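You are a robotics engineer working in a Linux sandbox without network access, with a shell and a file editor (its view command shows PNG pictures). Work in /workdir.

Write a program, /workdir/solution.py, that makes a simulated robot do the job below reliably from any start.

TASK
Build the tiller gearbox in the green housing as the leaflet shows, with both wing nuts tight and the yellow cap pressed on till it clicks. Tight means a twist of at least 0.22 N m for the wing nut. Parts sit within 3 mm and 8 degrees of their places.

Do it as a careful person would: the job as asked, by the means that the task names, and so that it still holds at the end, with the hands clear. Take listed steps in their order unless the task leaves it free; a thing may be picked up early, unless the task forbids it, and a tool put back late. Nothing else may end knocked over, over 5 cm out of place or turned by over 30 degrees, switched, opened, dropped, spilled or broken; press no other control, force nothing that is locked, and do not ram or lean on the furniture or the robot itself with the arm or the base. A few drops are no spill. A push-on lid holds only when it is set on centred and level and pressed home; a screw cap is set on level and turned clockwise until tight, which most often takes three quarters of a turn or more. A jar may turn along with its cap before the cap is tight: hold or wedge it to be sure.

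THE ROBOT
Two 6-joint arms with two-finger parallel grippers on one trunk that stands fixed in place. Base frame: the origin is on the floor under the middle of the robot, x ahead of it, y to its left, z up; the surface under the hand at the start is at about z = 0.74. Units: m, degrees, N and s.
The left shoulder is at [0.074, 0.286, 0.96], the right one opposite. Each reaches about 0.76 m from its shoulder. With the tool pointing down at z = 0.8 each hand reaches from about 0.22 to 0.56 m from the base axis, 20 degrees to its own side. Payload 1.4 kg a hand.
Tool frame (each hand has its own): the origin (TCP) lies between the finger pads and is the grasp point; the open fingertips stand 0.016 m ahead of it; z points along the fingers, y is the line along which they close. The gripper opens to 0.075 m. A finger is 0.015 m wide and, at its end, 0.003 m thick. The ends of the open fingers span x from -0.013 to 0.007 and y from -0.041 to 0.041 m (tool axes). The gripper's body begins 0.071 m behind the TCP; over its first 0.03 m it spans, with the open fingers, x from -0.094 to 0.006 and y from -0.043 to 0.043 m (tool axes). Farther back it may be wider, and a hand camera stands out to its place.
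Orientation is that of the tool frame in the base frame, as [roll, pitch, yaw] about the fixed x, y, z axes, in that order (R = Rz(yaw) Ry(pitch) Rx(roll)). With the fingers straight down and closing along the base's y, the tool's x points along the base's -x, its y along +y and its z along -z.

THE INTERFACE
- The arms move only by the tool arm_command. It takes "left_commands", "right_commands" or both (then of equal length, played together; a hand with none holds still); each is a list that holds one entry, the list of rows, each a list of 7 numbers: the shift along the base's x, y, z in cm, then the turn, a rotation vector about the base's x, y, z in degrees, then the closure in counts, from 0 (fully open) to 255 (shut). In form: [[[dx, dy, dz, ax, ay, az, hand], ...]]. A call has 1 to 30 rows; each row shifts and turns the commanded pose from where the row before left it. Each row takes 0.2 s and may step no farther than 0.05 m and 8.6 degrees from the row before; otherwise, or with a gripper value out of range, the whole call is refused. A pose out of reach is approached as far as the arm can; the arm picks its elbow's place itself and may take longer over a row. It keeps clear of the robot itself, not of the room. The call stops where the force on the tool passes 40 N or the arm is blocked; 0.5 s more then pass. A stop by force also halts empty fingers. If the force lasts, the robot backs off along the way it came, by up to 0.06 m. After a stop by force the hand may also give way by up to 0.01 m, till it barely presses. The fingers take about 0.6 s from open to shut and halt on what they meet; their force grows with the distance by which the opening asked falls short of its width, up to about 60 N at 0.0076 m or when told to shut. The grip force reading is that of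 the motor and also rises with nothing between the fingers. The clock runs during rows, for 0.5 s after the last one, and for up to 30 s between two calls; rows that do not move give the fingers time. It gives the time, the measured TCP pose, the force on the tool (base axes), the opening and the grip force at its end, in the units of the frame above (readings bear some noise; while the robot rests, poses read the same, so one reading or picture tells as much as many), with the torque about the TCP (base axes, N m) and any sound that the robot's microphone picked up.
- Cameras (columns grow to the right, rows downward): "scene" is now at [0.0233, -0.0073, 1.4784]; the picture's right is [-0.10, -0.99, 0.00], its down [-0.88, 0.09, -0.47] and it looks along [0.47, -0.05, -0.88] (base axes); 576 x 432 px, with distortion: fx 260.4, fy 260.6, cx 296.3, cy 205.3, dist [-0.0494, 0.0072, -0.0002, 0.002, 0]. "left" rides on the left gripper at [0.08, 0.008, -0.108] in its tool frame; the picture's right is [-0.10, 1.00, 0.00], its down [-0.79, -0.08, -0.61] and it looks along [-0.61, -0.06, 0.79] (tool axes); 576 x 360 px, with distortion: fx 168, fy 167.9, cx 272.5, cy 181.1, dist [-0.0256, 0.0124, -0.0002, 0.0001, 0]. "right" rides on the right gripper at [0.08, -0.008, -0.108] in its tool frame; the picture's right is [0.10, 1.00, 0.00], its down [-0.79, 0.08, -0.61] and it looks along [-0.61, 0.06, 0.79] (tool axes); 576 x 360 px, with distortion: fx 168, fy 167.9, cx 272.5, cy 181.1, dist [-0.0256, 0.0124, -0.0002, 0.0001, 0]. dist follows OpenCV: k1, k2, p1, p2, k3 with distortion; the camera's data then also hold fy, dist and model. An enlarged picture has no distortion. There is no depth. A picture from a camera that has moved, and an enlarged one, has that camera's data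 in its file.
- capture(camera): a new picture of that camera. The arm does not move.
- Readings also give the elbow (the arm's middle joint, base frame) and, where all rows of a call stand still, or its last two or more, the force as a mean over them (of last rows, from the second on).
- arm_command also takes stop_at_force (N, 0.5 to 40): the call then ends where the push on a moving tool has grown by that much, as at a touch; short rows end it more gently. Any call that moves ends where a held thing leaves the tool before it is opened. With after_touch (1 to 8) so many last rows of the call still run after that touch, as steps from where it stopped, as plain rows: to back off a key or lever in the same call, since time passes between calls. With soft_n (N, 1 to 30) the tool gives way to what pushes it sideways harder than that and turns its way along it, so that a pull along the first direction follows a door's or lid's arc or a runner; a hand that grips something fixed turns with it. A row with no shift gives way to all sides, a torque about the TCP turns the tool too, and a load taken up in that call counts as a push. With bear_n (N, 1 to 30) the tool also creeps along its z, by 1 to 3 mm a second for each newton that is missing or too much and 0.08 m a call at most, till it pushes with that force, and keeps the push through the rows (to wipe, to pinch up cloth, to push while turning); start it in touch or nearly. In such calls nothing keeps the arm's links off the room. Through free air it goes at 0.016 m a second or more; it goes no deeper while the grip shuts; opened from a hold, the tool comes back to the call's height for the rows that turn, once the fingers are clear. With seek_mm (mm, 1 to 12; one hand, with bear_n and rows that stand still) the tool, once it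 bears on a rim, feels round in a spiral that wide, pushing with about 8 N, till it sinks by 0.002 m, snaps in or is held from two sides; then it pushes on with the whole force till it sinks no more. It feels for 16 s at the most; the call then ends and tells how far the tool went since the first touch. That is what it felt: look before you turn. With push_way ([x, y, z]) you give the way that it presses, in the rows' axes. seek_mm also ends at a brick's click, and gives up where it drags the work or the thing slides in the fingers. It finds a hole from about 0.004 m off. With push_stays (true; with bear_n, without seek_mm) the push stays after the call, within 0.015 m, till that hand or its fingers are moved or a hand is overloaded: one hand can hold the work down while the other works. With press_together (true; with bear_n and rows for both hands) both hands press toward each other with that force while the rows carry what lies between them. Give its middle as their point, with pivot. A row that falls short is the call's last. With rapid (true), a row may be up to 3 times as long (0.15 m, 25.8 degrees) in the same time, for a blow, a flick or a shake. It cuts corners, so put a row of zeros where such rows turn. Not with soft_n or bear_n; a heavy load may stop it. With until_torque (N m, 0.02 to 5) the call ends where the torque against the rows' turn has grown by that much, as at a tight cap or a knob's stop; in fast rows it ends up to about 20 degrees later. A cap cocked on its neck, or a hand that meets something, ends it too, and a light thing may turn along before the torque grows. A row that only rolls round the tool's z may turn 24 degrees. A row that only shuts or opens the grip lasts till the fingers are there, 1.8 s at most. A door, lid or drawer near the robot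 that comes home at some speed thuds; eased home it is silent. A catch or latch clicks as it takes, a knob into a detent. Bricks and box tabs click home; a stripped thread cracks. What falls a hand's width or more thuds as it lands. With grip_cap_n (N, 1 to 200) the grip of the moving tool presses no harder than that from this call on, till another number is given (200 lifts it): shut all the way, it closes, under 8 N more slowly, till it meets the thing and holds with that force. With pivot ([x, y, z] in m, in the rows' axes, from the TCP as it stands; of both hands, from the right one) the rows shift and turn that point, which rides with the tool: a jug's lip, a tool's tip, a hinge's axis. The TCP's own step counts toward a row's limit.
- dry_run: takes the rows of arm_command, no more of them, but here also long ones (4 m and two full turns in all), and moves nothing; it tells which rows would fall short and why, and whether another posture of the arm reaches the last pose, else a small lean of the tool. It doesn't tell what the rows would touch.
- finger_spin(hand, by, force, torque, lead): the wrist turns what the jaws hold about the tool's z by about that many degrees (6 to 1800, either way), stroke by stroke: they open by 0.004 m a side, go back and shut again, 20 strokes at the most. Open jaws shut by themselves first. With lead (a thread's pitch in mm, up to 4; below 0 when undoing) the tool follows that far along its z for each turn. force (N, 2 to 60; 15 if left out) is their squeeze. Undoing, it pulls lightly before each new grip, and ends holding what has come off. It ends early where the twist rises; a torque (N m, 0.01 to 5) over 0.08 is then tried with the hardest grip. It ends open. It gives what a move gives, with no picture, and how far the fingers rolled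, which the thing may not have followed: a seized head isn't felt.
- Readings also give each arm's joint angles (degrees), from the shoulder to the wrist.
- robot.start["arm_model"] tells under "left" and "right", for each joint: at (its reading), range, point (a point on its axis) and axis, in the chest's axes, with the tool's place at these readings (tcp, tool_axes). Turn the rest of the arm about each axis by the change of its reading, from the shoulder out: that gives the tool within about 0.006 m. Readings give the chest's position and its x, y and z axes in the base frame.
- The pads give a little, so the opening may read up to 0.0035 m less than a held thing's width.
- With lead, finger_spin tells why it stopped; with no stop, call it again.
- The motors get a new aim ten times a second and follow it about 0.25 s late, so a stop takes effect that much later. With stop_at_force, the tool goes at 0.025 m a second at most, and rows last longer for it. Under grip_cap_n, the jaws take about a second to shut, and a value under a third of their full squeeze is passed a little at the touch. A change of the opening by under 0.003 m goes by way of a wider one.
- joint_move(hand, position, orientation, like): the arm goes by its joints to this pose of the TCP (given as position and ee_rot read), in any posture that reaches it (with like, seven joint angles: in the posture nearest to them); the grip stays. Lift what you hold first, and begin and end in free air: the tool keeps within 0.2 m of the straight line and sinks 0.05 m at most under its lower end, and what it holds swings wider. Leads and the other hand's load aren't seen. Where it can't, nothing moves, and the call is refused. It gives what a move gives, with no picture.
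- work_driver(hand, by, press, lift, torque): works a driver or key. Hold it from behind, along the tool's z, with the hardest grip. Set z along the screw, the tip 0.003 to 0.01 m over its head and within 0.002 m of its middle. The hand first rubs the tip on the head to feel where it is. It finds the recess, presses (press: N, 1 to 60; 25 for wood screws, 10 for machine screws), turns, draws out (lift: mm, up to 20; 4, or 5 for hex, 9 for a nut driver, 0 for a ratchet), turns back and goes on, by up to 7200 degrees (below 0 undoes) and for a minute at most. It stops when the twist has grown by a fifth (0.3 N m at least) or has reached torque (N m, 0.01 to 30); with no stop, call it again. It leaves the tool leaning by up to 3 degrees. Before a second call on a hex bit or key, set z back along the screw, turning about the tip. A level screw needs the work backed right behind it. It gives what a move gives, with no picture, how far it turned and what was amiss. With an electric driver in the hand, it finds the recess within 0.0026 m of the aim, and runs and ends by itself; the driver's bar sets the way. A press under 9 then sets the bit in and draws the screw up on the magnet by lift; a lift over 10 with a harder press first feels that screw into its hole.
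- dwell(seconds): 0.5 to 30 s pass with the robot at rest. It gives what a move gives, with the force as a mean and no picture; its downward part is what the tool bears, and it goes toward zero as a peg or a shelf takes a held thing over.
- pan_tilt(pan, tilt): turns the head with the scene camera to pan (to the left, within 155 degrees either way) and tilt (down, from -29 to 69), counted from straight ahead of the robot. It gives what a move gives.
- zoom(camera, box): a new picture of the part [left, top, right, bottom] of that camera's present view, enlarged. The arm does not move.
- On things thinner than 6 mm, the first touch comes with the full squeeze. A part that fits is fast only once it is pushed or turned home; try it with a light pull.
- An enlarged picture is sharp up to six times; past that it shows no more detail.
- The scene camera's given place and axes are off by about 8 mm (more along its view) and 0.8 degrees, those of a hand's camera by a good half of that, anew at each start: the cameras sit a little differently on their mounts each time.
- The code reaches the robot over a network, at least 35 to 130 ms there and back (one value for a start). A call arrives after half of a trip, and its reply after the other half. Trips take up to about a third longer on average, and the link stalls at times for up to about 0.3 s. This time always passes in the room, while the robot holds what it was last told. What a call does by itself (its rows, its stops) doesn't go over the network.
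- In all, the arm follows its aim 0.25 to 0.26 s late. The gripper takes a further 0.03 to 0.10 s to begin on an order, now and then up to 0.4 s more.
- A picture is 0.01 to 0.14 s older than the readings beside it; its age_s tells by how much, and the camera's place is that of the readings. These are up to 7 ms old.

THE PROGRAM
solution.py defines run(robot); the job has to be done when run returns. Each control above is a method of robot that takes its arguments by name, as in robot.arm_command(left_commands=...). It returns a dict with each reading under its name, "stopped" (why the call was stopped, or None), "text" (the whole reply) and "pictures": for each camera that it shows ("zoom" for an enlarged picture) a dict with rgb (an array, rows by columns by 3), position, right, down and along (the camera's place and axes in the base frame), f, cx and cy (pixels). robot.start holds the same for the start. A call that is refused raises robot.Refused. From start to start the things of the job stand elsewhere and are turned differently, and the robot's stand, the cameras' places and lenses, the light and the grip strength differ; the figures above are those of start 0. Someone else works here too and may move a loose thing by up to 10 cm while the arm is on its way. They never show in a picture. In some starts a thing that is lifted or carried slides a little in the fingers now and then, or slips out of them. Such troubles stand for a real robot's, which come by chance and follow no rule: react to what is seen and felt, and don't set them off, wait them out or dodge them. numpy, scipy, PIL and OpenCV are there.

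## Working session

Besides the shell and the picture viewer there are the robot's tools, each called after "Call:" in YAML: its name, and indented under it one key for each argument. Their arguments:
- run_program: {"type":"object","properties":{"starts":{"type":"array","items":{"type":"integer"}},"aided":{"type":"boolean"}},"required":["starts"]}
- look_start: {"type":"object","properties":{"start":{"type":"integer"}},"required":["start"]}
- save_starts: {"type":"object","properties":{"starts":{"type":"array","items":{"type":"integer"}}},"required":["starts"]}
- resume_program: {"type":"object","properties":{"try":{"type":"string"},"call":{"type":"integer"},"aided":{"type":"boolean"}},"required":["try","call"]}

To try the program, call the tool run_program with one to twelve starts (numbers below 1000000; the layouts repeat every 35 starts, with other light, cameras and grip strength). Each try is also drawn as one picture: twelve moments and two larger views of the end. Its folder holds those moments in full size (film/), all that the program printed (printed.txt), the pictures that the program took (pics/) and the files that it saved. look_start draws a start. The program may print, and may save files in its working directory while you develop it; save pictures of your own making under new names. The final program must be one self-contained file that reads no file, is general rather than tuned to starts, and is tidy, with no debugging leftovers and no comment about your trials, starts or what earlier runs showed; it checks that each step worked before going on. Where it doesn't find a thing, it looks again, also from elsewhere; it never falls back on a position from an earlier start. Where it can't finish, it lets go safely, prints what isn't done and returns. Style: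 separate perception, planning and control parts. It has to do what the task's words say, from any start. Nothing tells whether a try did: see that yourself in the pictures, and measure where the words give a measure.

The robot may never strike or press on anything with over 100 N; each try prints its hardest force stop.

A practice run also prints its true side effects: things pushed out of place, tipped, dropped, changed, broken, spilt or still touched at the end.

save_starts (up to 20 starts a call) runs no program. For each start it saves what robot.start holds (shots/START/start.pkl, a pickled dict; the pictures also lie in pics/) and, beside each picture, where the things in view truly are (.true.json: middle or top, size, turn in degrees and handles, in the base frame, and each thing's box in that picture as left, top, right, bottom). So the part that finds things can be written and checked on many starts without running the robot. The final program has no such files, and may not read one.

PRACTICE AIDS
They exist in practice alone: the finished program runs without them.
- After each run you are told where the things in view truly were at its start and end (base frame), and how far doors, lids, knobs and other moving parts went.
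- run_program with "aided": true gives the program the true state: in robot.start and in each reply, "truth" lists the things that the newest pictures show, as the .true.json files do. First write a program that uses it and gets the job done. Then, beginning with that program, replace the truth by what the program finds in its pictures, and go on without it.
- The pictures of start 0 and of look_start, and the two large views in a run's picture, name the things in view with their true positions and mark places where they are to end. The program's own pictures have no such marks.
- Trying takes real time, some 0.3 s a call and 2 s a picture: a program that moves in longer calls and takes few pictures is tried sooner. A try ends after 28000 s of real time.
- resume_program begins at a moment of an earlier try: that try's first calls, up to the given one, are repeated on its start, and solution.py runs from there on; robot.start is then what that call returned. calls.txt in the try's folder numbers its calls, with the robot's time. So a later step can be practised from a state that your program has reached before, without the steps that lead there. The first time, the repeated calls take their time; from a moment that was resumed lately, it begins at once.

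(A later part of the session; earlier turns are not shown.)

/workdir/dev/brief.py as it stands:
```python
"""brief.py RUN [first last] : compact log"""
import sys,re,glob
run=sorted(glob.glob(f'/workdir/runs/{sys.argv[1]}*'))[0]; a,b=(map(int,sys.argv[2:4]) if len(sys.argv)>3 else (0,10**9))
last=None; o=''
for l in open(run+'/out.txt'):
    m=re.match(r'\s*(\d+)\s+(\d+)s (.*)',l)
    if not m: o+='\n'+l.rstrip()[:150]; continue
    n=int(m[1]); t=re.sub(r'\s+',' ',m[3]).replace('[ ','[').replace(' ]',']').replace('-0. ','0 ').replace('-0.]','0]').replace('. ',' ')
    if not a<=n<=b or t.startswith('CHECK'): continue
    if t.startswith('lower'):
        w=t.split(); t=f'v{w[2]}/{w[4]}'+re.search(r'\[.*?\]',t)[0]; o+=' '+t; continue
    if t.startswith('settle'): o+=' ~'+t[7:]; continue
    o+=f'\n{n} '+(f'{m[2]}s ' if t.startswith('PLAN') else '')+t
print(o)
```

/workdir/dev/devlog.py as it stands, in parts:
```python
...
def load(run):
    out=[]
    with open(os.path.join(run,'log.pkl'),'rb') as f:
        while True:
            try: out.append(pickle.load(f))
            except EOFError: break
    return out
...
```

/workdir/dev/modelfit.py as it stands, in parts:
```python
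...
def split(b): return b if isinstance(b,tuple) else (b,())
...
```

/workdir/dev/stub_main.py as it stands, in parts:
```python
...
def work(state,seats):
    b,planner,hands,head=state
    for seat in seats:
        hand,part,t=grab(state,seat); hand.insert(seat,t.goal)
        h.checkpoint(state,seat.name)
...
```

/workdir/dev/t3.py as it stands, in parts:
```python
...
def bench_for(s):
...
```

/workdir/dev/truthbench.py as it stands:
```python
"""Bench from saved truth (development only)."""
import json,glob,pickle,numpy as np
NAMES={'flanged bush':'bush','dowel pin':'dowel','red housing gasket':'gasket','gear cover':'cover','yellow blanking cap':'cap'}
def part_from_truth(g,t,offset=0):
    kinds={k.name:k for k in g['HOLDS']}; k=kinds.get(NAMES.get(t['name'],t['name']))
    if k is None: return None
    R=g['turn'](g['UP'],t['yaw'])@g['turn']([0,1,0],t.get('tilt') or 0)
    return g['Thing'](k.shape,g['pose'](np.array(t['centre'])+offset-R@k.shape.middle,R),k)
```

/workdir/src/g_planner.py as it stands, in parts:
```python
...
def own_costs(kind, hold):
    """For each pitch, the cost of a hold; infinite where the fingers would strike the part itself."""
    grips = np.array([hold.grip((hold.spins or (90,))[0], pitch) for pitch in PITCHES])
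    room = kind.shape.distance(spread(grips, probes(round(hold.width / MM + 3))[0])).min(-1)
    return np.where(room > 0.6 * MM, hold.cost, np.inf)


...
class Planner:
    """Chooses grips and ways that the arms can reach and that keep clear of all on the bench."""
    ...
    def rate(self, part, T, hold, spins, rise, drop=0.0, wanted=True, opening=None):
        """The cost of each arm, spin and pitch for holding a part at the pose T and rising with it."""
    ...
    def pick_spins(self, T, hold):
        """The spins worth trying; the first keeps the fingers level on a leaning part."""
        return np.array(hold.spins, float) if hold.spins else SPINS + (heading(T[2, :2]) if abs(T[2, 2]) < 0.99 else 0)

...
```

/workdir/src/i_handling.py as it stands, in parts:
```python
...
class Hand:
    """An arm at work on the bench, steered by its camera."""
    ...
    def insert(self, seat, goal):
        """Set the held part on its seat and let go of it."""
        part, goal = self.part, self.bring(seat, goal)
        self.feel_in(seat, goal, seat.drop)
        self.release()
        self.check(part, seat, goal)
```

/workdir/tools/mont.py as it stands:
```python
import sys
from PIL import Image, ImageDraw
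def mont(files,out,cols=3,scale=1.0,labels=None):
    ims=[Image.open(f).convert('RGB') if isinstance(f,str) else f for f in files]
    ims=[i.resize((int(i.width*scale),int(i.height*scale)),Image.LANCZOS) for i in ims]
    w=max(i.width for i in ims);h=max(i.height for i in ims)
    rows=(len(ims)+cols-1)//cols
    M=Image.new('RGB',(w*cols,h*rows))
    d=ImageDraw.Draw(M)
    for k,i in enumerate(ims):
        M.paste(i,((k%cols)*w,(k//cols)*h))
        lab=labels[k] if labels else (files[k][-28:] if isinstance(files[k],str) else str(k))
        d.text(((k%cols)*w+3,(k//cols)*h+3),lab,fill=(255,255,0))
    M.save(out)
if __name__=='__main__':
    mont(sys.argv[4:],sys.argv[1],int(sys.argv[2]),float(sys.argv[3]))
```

```bash
cd /workdir && python3 dev/brief.py 019 | cut -c1-260 | awk 'NR>3'
```

```text
13 housing [0.423 0.028 0.74] -90.10466258106138 offset [0.004 -0.002 0] 13
13 20s PLAN cover left cost 0.7 [0.497 0.333 0.761] pick z [0 0 -1.] place x [-0.502 -0.865 0.]
15 fix 0.80 1051 [-13.3 1.6 -1.7 -0.2 2.3 -0.2] [0.22 0.26 0.57 0.38 0.41 0.19]
17 fix 0.80 920 [0.9 1.4 0.8 0.1 -0.1 0.1] [0.31 0.24 0.5 0.22 0.24 0.18]
19 fix 0.78 831 [1 2.8 0.2 0.1 -0.5 0.] [0.13 0.33 0.59 0.29 0.33 0.14]
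22 find cover 0.73 690 [0.9 1 -1.5 0.1 0.4 -0.3] ~[-1 0.6 -0.2]
24 gripped 27.1 of 27.6
27 held cover 0.69 567 [-0.5 0 -1.3 -0.1 -0.1 -0.2]
29 held cover 0.64 562 [-0.1 -0.1 0.2 -0.1 0 0]
30 fix 0.70 165 [1.1 -3.7 1.6 -0.7 -0.2 0] [0.63 0.7 1.53 0.81 1.05 0.26]
31 witness 0.77 0.67 773 [-0.4 0 0.1] [-0.5 -0.3 0.5 0 -0.7 -0.2] [0.78 0.19 1.29 0.55 0.61 0.36] ~[2.9 -6.2 -0.6 2.4 -6.2 3.3] ~[1.3 0.1 -1.7 1.2 0.1 -1.4] ~[-1.5 -0.2 -1 -0.9 -0.2 -0.8] ~[0.6 0.7 -1.4 0.5 0.7 -1.4]
36 held cover 0.63 563 [0 0 0 0.1 -0.1 0]
37 fix 0.63 212 [0.5 0.6 -0.2 0 -0.2 0.] [0.44 0.67 1.55 0.74 0.83 0.28]
38 witness 0.78 0.67 769 [-0.3 0 0.] [-0.1 0.4 -0.1 0.1 -0.6 -0.1] [0.8 0.18 1.33 0.56 0.65 0.37] v39.9/40.0[0.6 -0.1] v31.7/33.0[0.4 -0.3] v26.2/26.0[0.1 -0.2] v18.8/19.0[0.1 -0.7] v12.0/12.0[0.1 0.1] v5.2/5.0[-0.2 -0.1] v-1.0/-2.0[-1.3 -0.5]
47 fix 0.67 212 [0.5 1 -0.1 -0.2 0 0.1] [0.34 0.85 0.84 0.62 0.61 0.23]
47 check 0.64 493 [0.2 0 -2.2 -0.4 0.2 0.3]
47 97s PLAN left wing nut left cost 1.5 [0.291 0.125 0.749] pick z [0 0 -1.] place x [-0.502 -0.865 0.]
49 find wing nut 0.54 279 [-1.6 1 -0.6 -0.6 -0.9 -0.9] ~[-0.2 0 -0.4]
51 gripped 15.1 of 16.0
53 held wing nut 0.48 232 [-0.4 0.1 -0.6 0.1 -0.9 -1.2]
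55 held wing nut 0.48 231 [-0.1 0 0.2 -0.1 -0.2 -0.2]
56 fix 0.62 681 [1.8 -0.2 -0.4 -0.1 -0.2 0.1] [0.22 0.21 0.46 0.34 0.28 0.23]
56 stroke 180 ~[-1.4 0.8 -1.8] ~[-0.3 -0.6 0.5]
59 fix 0.61 615 [-0.6 -0.1 -0.3 0 0 -0.1] [0.24 0.23 0.48 0.35 0.29 0.25] v7.3/5.3[0 0.6] v6.7/-1.7[-0.4 0.1]
62  at [1.2 -0.2 7.7] spin 178.1 F [3.5 -2.5 2.4] M [0.07 0.35 0.07] w 15.1 None None
64  nut at 0.53 [0.4 0.8 6.7] lag -2
65  at [1.3 0.5 5.2] spin 177.9 F [0 0 4.1] M [-0.04 0.05 0.07] w 15.2 None None
67  nut at 0.52 [0.3 0.4 6.8] lag -3
68  at [1.3 0.5 5.9] spin 178.1 F [3.9 -2.1 1.3] M [0.14 0.13 0.06] w 15.1 None None
70  nut at 0.52 [0.4 0 6.2] lag -5
71  at [1.9 1.5 7.] spin 178.0 F [3 -1.6 2.5] M [0.16 0.26 0.08] w 15.2 None None
73  nut at 0.55 [0.3 0.5 6.] lag -7
74  at [1.7 0.5 6.1] spin 178.4 F [3.2 -1.4 1.6] M [-0.03 0.01 0.07] w 14.9 None None
76  at [2 1.3 6.] spin 178.4 F [-0.5 -1.2 0.6] M [-0.12 -0.03 0.09] w 15.0 None None
78  at [1.4 0.9 5.4] spin 178.3 F [2.5 -2.3 2.6] M [0.08 0.06 0.07] w 14.7 None None
80  nut at 0.52 [0.7 0.7 3.5] lag -13
81  at [1.5 0.7 5.3] spin 177.9 F [2.9 -0.7 3.8] M [-0.01 0.11 0.06] w 14.8 None None
83  at [1.5 0.9 2.9] spin 178.0 F [2.9 -1.2 3.] M [0.04 0.06 0.08] w 14.5 None None
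85  at [1.4 0.2 2.6] spin 178.1 F [3.9 -3.1 1.9] M [0.16 0.14 0.06] w 14.2 None None
87  nut at 0.51 [0.7 0.6 1.3] lag -22
88  at [2.1 1.7 1.7] spin 178.5 F [3.1 -3.4 1.4] M [0.24 0.07 0.09] w 14.2 None None
90  at [1.1 -0.3 1.1] spin 178.3 F [1.4 -1.8 1.5] M [-0.11 -0.12 0.06] w 14.4 None None
92  at [1.2 0.5 -0.2] spin 178.3 F [2.9 -2.9 2.5] M [0.17 0.05 0.06] w 14.7 None None
94  nut at 0.51 [-0.3 0.3 -0.4] lag -22
95  at [0.4 0.5 -0.9] spin -157.0 F [-0.9 1.1 -0.6] M [0.04 0 -0.06] w 14.5 stopped in row 10 (left hand): the torque grew by the amount asked; the commanded pose is now the measured one None
96  at [0.3 0.5 -1.] spin -157.3 F [-3.4 2.2 0.4] M [-0.12 -0.27 0.11] w 14.5 None None
97  at [0.7 -0.2 -0.5] spin -158.0 F [0.7 -2.1 1.6] M [0.09 0 0.22] w 14.5 None None
98  at [1.2 0.2 -0.3] spin -159.2 F [2 -3.6 0.5] M [0.14 -0.09 0.42] w 14.5 None None
99  at [0.8 -0.2 -0.4] spin -161.1 F [1.7 -3 0.6] M [0.09 -0.06 0.41] w 14.5 None None
100  at [0.5 -0.3 -0.5] spin -162.7 F [-0.6 -1.7 0.9] M [0.02 -0.26 0.4] w 14.5 None None
101  at [0.3 -0.2 -0.7] spin -164.6 F [-2.1 -1.5 -0.9] M [-0.09 -0.14 0.45] w 14.7 None None
102  at [1.2 0.3 -0.3] spin -166.9 F [0.6 -2.5 0.7] M [0.03 -0.13 0.5] w 14.8 None None
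103  at [1 -0.1 -0.2] spin -169.5 F [2.9 -2.2 0.3] M [-0.02 -0.07 0.34] w 14.9 None None
104  at [0.7 0.2 -0.6] spin -171.1 F [-0.2 -0.8 2.1] M [-0.03 -0.11 0.38] w 15.0 None None
105  at [0.5 0.8 -0.8] spin -173.4 F [-1.2 1.2 0.1] M [-0.02 -0.08 0.35] w 15.0 None None
106  at [1.1 1.1 -0.7] spin -175.3 F [-0.8 -1 1.5] M [-0.07 -0.19 0.38] w 15.2 None None
107  at [1.4 0.7 -0.3] spin -178.0 F [3.5 -2.3 -0.8] M [-0.01 0.05 0.42] w 15.3 None None
108  at [1.3 0.7 -0.5] spin 180.0 F [3.9 -2.2 0.2] M [0.09 0.12 0.32] w 15.3 None None
109  at [1.4 1 -0.4] spin 177.9 F [3.7 -1.9 -1.6] M [0 0.18 0.23] w 15.3 None None
110  at [1.7 1.6 -1.2] spin 178.3 F [-1.3 0.8 -0.3] M [-0.11 -0.2 -0.07] w 15.3 None None
113 fix 0.50 706 [-0.4 4.5 1 1 -0.4 -0.4] [0.17 0.38 0.5 0.31 0.29 0.18]
113 206s PLAN right wing nut right cost 1.6 [0.289 0.031 0.749] pick z [0 0 -1.] place x [0.257 -0.966 0.]
117 fix 0.73 1211 [-9.1 7.8 1.7 2.3 1.6 -2.3] [0.25 0.2 0.56 0.26 0.32 0.17]
119 fix 0.68 1006 [1.9 1.7 1.7 0.2 -0.2 -0.4] [0.28 0.29 0.43 0.22 0.23 0.18]
121 fix 0.60 829 [1.8 -1 -1.2 -0.1 -0.5 -0.1] [0.13 0.41 0.61 0.3 0.23 0.17]
123 find wing nut 0.59 279 [-2.9 3.2 4.4 0.2 1.3 0.4] ~[0.5 0.6 0.7]
125 gripped 15.3 of 16.0
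127 held wing nut 0.55 234 [-0.7 0.1 0.5 0.2 -0.4 -0.1]
129 held wing nut 0.58 234 [0.4 -0.1 -0.6 0.4 -0.2 0.3]
130 fix 0.68 455 [2 -1.6 -1.7 -0.4 -0.3 0.1] [0.16 0.49 0.53 0.42 0.27 0.17]
130 stroke 180 ~[0.4 0.4 -1.9] ~[-1.5 -1.1 -1.7] ~[1.3 0.5 1.7] ~[-1.5 -0.8 -0.7]
135 fix 0.70 416 [-0.4 1.2 1.2 0 0 0.1] [0.18 0.5 0.57 0.5 0.29 0.18] v9.3/5.3[-0.8 0.2] v8.5/-1.7[-1 0.2]
138  at [-1.6 -0.1 7.4] spin -91.7 F [0.7 0.6 -0.2] M [0.06 -0.1 0.04] w 15.3 None None
140  nut at 0.49 [-0.4 0.5 8.4] lag -0
141  at [-3.5 -0.4 7.] spin -91.8 F [1 0 -0.7] M [0.2 0.03 0.05] w 36.3 None None
143  nut at 0.51 [-0.6 0.5 8.] lag -2
144  at [-2.5 -0.8 7.] spin -92.2 F [3.5 2.3 0.9] M [0 0.21 0.07] w 15.3 None None
146  nut at 0.54 [-0.4 -0.1 6.7] lag -3
147  at [-4.1 -1.3 6.] spin -91.8 F [-3.9 -3.1 -0.3] M [0.31 0.01 0.05] w 36.7 None None
149  nut at 0.38 [-0.9 0.9 6.7] lag -2
150  at [-4.5 -1.3 5.3] spin -91.8 F [-4.8 -2.7 0.4] M [0.15 -0.1 0.08] w 15.2 None None
152  at [-2.9 -0.4 6.] spin -92.1 F [4.4 1.7 0.8] M [0 0.01 0.09] w 36.2 None None
154  at [-3.2 -1.1 4.8] spin -91.9 F [-1.8 -1.9 -0.5] M [0.17 -0.09 0.06] w 15.2 None None
156  nut at 0.52 [-0.7 0.2 5.7] lag -9
157  at [-3.1 -0.5 5.6] spin -91.9 F [1.6 1.1 1.5] M [0.34 0.03 0.05] w 36.3 None None
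159  at [-3.1 -1.1 4.9] spin -92.0 F [-1.8 -1.3 -0.8] M [0.07 -0.13 0.02] w 14.9 None None
161  at [-4.2 0.7 5.1] spin -91.7 F [3.1 -0.1 1.5] M [0.2 0.06 0.07] w 36.1 None None
163  nut at 0.53 [-0.2 -0.6 6.7] lag -13
164  at [-3.9 -0.9 4.5] spin -91.9 F [-1.5 -2.6 -1.2] M [0.26 -0.05 0.07] w 14.9 None None
166  at [-3.6 -0.8 6.2] spin -91.9 F [2.1 0.2 0.5] M [0.12 -0.03 0.05] w 35.5 None None
168  at [-3.4 -0.8 5.8] spin -92.0 F [0.1 0 2.] M [-0.16 -0.08 0.07] w 14.2 None None
170  nut at 0.50 [0.1 0.2 4.7] lag -23
171  at [-14.2 -3.8 8.8] spin -91.9 F [4 2.4 2.2] M [-0.03 0.25 0.06] w 2.9 None None
173  at [-4.7 -0.2 4.4] spin -91.7 F [-3.5 -4.1 0.4] M [0.35 0.01 0.11] w 36.7 None None
175  at [-3.2 -0.7 4.7] spin -92.0 F [3.5 1.5 1.] M [0.14 0.16 0.08] w 15.3 None None
177  nut at 0.31 [-0.7 0.5 2.8] lag 2
178  at [-3.9 -1 3.3] spin -92.0 F [-1.3 -2.5 0.3] M [0.06 -0.12 0.06] w 36.7 None None
180  at [-4.1 -0.9 2.3] spin -92.3 F [-4.7 -2 -1.1] M [-0.11 -0.1 0.05] w 15.3 None None
182  at [-3.7 -1.1 2.7] spin -92.1 F [3.7 2.3 0.4] M [0.22 0.13 0.07] w 36.6 None None
184  nut at 0.29 [-0.3 -0.2 3.3] lag 29
185  at [-2.3 -0.6 3.] spin -92.2 F [4.2 1.9 0.6] M [0.07 0.18 0.09] w 15.0 None None
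187  at [-3 -0.3 2.9] spin -92.2 F [1.8 0.7 0.3] M [0.11 0.06 0.07] w 35.9 None None
189  at [-5 -1.1 2.9] spin -92.0 F [-4.9 -2.9 -0.1] M [0.18 -0.09 0.05] w 14.9 None None
191  nut at 0.25 [0 -0.9 2.3] lag 24
192  at [-3.4 -0.2 2.9] spin -92.2 F [3.7 2.2 0.2] M [-0.13 0.1 0.08] w 36.4 None None
194  at [-4.1 -1.4 2.9] spin -92.3 F [-4.5 -2.8 -0.1] M [0.1 0.05 0.06] w 14.7 None None
196  at [-3 -0.8 3.3] spin -92.3 F [6.8 4.8 0.4] M [-0.23 0.19 0.04] w 35.4 None None
198  nut at 0.27 [0 -0.9 2.1] lag -7
199  at [-3 0.5 2.7] spin -92.1 F [5.7 2.5 0.8] M [0.05 0.22 0.07] w 14.3 None None
201  at [-1.3 -2.6 3.2] spin -21.7 F [0.6 1.3 2.6] M [0.02 -0.17 -0.08] w 13.9 stopped in row 4 (right hand): the torque grew by the amount asked; the commanded pose is now the measured one None
202  at [-1.5 -2.2 2.7] spin -22.1 F [0.4 -0.6 0.2] M [-0.03 0.13 0.12] w 13.9 None None
203  at [-1.1 -2.9 2.8] spin -23.3 F [0.6 0.3 -0.1] M [0.06 0 0.18] w 13.9 None None
204  at [-1.3 -2.5 2.9] spin -24.6 F [1.3 1.1 0.3] M [-0.03 -0.07 0.37] w 14.0 None None
205  at [-1.4 -2.7 2.9] spin -26.1 F [2.2 0 0.8] M [0.02 0.19 0.41] w 14.0 None None
206  at [-1.2 -2.5 3.] spin -28.0 F [1.6 0.9 1.2] M [-0.02 -0.09 0.35] w 14.0 None None
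207  at [-1.6 -3.2 2.7] spin -29.7 F [-1.2 -1.6 0.2] M [0.09 -0.07 0.38] w 14.0 None None
208  at [-1.4 -2.7 2.8] spin -31.4 F [1.2 -1 1.3] M [0.05 0.14 0.51] w 14.3 None None
209  at [-1.3 -2.9 3.3] spin -33.4 F [1.8 0.5 0.6] M [0.16 -0.01 0.53] w 14.3 None None
210  at [-1.5 -2.8 2.7] spin -35.1 F [1.2 0.6 2.8] M [0.07 0.02 0.67] w 14.3 None None
211  at [-1.9 -2.7 3.3] spin -36.6 F [1 -0.3 -0.1] M [0.06 0.04 0.56] w 14.3 None None
212  at [-2 -2.8 3.1] spin -38.6 F [-0.6 -2.2 0.8] M [0.08 -0.02 0.57] w 14.3 None None
213  at [-2.2 -2.8 2.9] spin -40.6 F [-2.5 -1.8 0.5] M [0.07 -0.19 0.58] w 14.4 None None
214  at [-1.9 -2.6 3.2] spin -42.3 F [-0.1 -1.1 1.3] M [0.09 -0.22 0.59] w 14.4 None None
215  at [-2.3 -3.1 3.] spin -44.1 F [-1.7 -2.2 0.7] M [0.08 -0.22 0.72] w 14.4 None None
216  at [-1.8 -2.5 3.5] spin -43.0 F [2.3 1.4 1.7] M [-0.06 -0.12 0.14] w 14.3 None None
219 fix 0.69 558 [-0.7 -1.5 0.1 -0.3 -0.1 -0.2] [0.16 0.43 0.46 0.38 0.24 0.19]
219 396s PLAN cap right cost 4.4 [0.65 -0.271 0.745] pick z [0.5 0.009 -0.866] place x [-0.613 -0.611 -0.5]
221 find cap 0.64 262 [1.3 -1.3 0.8 -0.5 -0.4 0.] ~[0.7 1.3 0.5] ~[-0.5 1 0.7]
224 gripped 33.2 of 34.0
226 held cap 0.56 216 [0.2 0.1 -0.8 0.1 0 -0.4]
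228 held cap 0.53 216 [0.3 0 -0.5 0.1 0.4 -0.5]
229 fix 0.67 731 [-0.7 1.8 0.9 0.3 0.2 -0.2] [0.16 0.22 0.29 0.25 0.24 0.17] ~[-0.4 -1.3 -2.8] ~[0.1 -1 -2.1] ~[-0.2 0.1 1.]
233 fix 0.68 699 [0.5 0.3 0.2 0 0 -0.1] [0.16 0.2 0.27 0.24 0.23 0.17] v6.0/3.7[-1.3 1.] v-0.8/-3.3[0.2 -0.4]
236  at [-0.2 1.2 -1.6] spin 0.0 F [-2.6 -1.8 2.5] M [-0.04 -0.03 0.02] w 33.2 None None
237  at [0 1.2 -1.7] spin 0.1 F [-2.4 -1 5.8] M [-0.1 0.02 0.01] w 33.2 None None
238  at [0.2 1.1 -2.6] spin -0.0 F [-2.3 -0.6 9.2] M [-0.12 0.06 0.] w 33.2 None None
239  at [-0.5 1.1 -3.7] spin 0.1 F [-3.6 -3.2 10.1] M [-0.18 -0.06 0.01] w 33.2 None snap
240  at [-0.2 0.5 -4.2] spin 0.0 F [-5.8 -4.6 12.8] M [-0.18 0.02 -0.01] w 33.2 None None
241  at [-0.2 1.2 -4.3] spin 0.0 F [-6.7 -5.1 14.5] M [-0.14 0.04 -0.03] w 33.2 None None
242  at [-0.1 1 -4.5] spin 0.1 F [-4.8 -3.8 15.6] M [-0.14 0.04 -0.1] w 33.2 None None
243  at [0 0.9 -5.] spin -0.0 F [-6.5 -5.4 19.1] M [-0.16 0.08 -0.03] w 33.2 None None
245  at [1 0 -3.3] spin 0.6 F [-7.1 -4.3 2.6] M [-0.01 -0.32 -0.05] w 33.2 None None
246  at [-1.6 2.2 -1.5] spin -0.3 F [6.5 2.9 -0.9] M [-0.05 0.24 0.09] w 33.2 None None
247  at [-1.8 2.5 -2.7] spin -0.3 F [-4.4 -6 0.7] M [0.27 -0.11 0.03] w 33.2 None None
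248  at [0.7 -0.2 -2.1] spin 0.7 F [3 5 -0.9] M [-0.28 0.06 -0.06] w 33.2 None None
249  at [-0.5 1.3 -2.7] spin 0.5 F [-2.6 -3.3 -0.5] M [0.08 -0.26 0.08] w 33.2 None None
251 fix 0.69 576 [0.3 -0.5 0.3 0.1 0.1 -0.1] [0.36 0.48 0.42 0.28 0.3 0.28]
251 check 0.75 251 [0.5 0.6 -2.4 0.2 0.5 0]
```

```bash
cd /workdir && rm -f view/*; python3 tools/mont.py view/a.png 3 0.72 runs/019_start3/dbg/{0031,0038,0113,0094,0170,0251}.jpg
python3 - <<'E'
import json,glob,numpy as np
for s in range(20):
    T={}
    for f in glob.glob(f'/workdir/shots/{s}/pics/*.true.json'):
        for t in json.load(open(f)): T[t['name'],tuple(np.round(t['centre'],2))]=t
    ob=[t for t in T.values() if any(w in t['name'] for w in ('tin','carton','leaflet'))]
    ps=[t for t in T.values() if t not in ob]
    print(s,*[f"{t['name'][-7:]} {t['centre'][:2]} {t['size']} near {min(np.linalg.norm(np.subtract(p['centre'],t['centre'])[:2]) for p in ps):.2f}|" for t in ob if 'leaf' not in t['name']])
E
```

```text
Traceback (most recent call last):
  File "<stdin>", line 5, in <module>
TypeError: string indices must be integers, not 'str'
```

View /workdir/view/a.png

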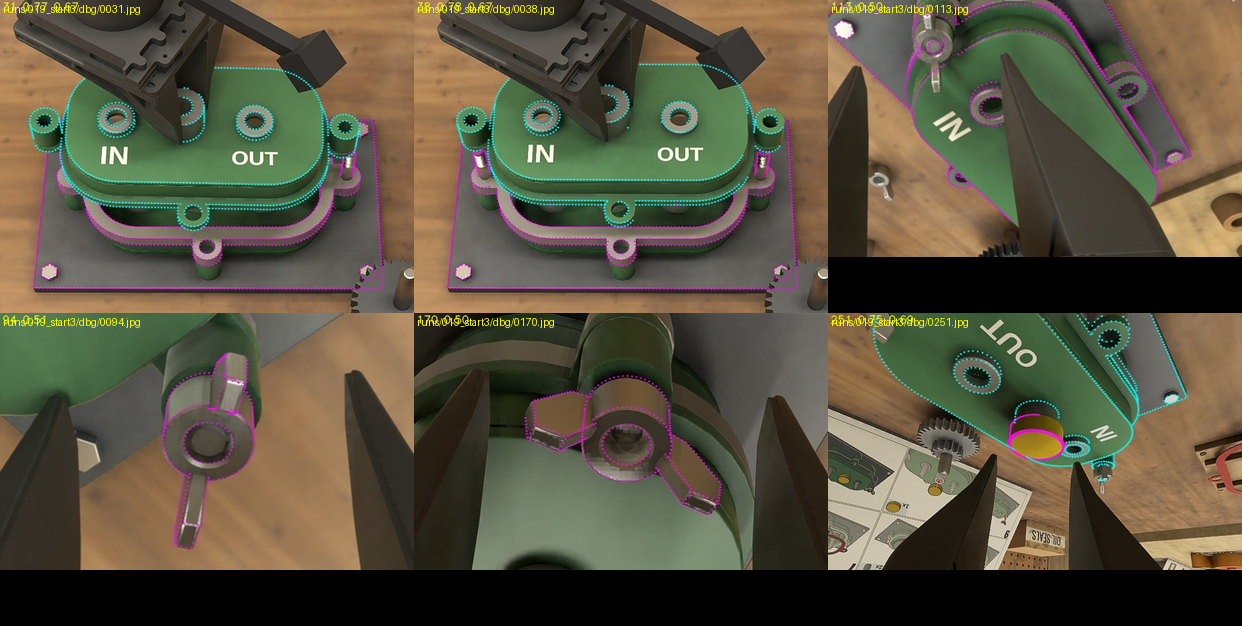

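```bash
cd /workdir
python3 - <<'E'
import json,glob,numpy as np
f=glob.glob('/workdir/shots/0/pics/*.true.json')[0]; d=json.load(open(f)); print(list(d.keys()) if isinstance(d,dict) else 0)
for s in range(20):
    T={}
    for f in glob.glob(f'/workdir/shots/{s}/pics/*.true.json'):
        d=json.load(open(f)); d=[v for v in d.values() if isinstance(v,list)][0]
        for t in d: T[t['name'],tuple(np.round(t['centre'],2))]=t
    ob=[t for t in T.values() if any(w in t['name'] for w in ('tin','carton','leaflet'))]
    ps=[t for t in T.values() if t not in ob]
    print(s,*[f"{t['name'][-7:]} {t['centre'][:2]} {t.get('size')} near {min(np.linalg.norm(np.subtract(p['centre'],t['centre'])[:2]) for p in ps):.2f}|" for t in ob if 'leaf' not in t['name']])
E
```

```text
['time_s', 'things']
0
1
2
3
4
5
6
7
8
9
10
11
12
13
14
15
16
17
18
19
```

```bash
cd /workdir && python3 - <<'E'
import sys; sys.path.insert(0,'dev')
from devlog import load
import numpy as np
for s in range(12):
    run=f'runs/007_start{s}'; L=load(run); T={}
    w=open(run+'/out.txt').read().split('\n')[2].replace('[',' ').replace(']',' ').split(); H=np.array([float(w[1]),float(w[2])])
    for e in L:
        for t in e[3].get('truth',[]): T[t['name'],tuple(np.round(t['centre'],2))]=t
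    ob=[t for t in T.values() if any(w in t['name'] for w in ('tin','carton','leaflet'))]
    ps=[t for t in T.values() if t not in ob]
    print(s,*[f"{t['name'][-7:]} {(t['centre'][:2]-H).round(2)} {t.get('size')} near {min(np.linalg.norm(np.subtract(p['centre'],t['centre'])[:2]) for p in ps):.2f}|" for t in ob], 'parts dx',np.round([min(p['centre'][0] for p in ps)-H[0],max(p['centre'][0] for p in ps)-H[0]],2))
E
```

```text
0 parts dx [-0.19  0.19]
1 parts dx [-0.19  0.15]
2 parts dx [-0.13  0.23]
3 leaflet [0.3  0.02] [0.42, 0.193, 0.265] near 0.17| parts dx [-0.22  0.22]
4 parts dx [-0.19  0.17]
5 parts dx [-0.12  0.21]
6 parts dx [-0.17  0.18]
7 parts dx [-0.18  0.19]
8 parts dx [-0.18  0.22]
9 parts dx [-0.16  0.2 ]
10 parts dx [-0.2   0.19]
11 parts dx [-0.21  0.17]
```

```bash
cd /workdir && cat > dev/t7.py <<'E'
from t3 import *
b,arms=bench_for(4); pl=Planner(b,arms)
for seat in SEATS[:6]:
    part=[p for p in b.loose if p.kind is seat.kind][0]; part.T,part.seat=b.housing.T@seat.T,seat
part=[p for p in b.loose if p.kind is DOWEL and p.tilt>45][0]
print(part.T, b.housing.T[:3,3])
for hold in HOLDS[DOWEL]:
    spins=pl.pick_spins(part.T,hold)
    picks=pl.rate(part,part.T,hold,spins,LIFT)+own_costs(DOWEL,hold)
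    print('pick',[(a,int(spins[s]),PITCHES[np.isfinite(picks[a,s])][[0,-1]]) for a in (0,1) for s in range(24) if np.isfinite(picks[a,s]).any() and s%12==0], 'all',PITCHES[np.isfinite(picks).any((0,1))])
    for seat in SEATS[6:8]:
        pla=pl.rate(part,b.housing.T@seat.T,hold,SPINS,seat.travel+0.012,seat.drop)
        print('   place',[PITCHES[np.isfinite(pla[a]).any(0)][[0,-1]] for a in (0,1) if np.isfinite(pla[a]).any()])
E
python3 dev/t7.py
```

```text
[[-0.     0.07  -0.998  0.329]
 [-0.    -0.998 -0.07  -0.217]
 [-1.     0.     0.     0.745]
 [ 0.     0.     0.     1.   ]] [ 0.378 -0.067  0.74 ]
pick [] all []
   place [array([-55.,  60.]), array([-50.,  60.])]
   place [array([-35.,  60.]), array([-50.,  60.])]
pick [] all []
   place [array([-55.,  60.]), array([-50.,  60.])]
   place [array([-30.,  65.]), array([-50.,  65.])]
pick [] all []
   place [array([-55.,  55.]), array([-50.,  55.])]
   place [array([-35.,  60.]), array([-50.,  60.])]
```

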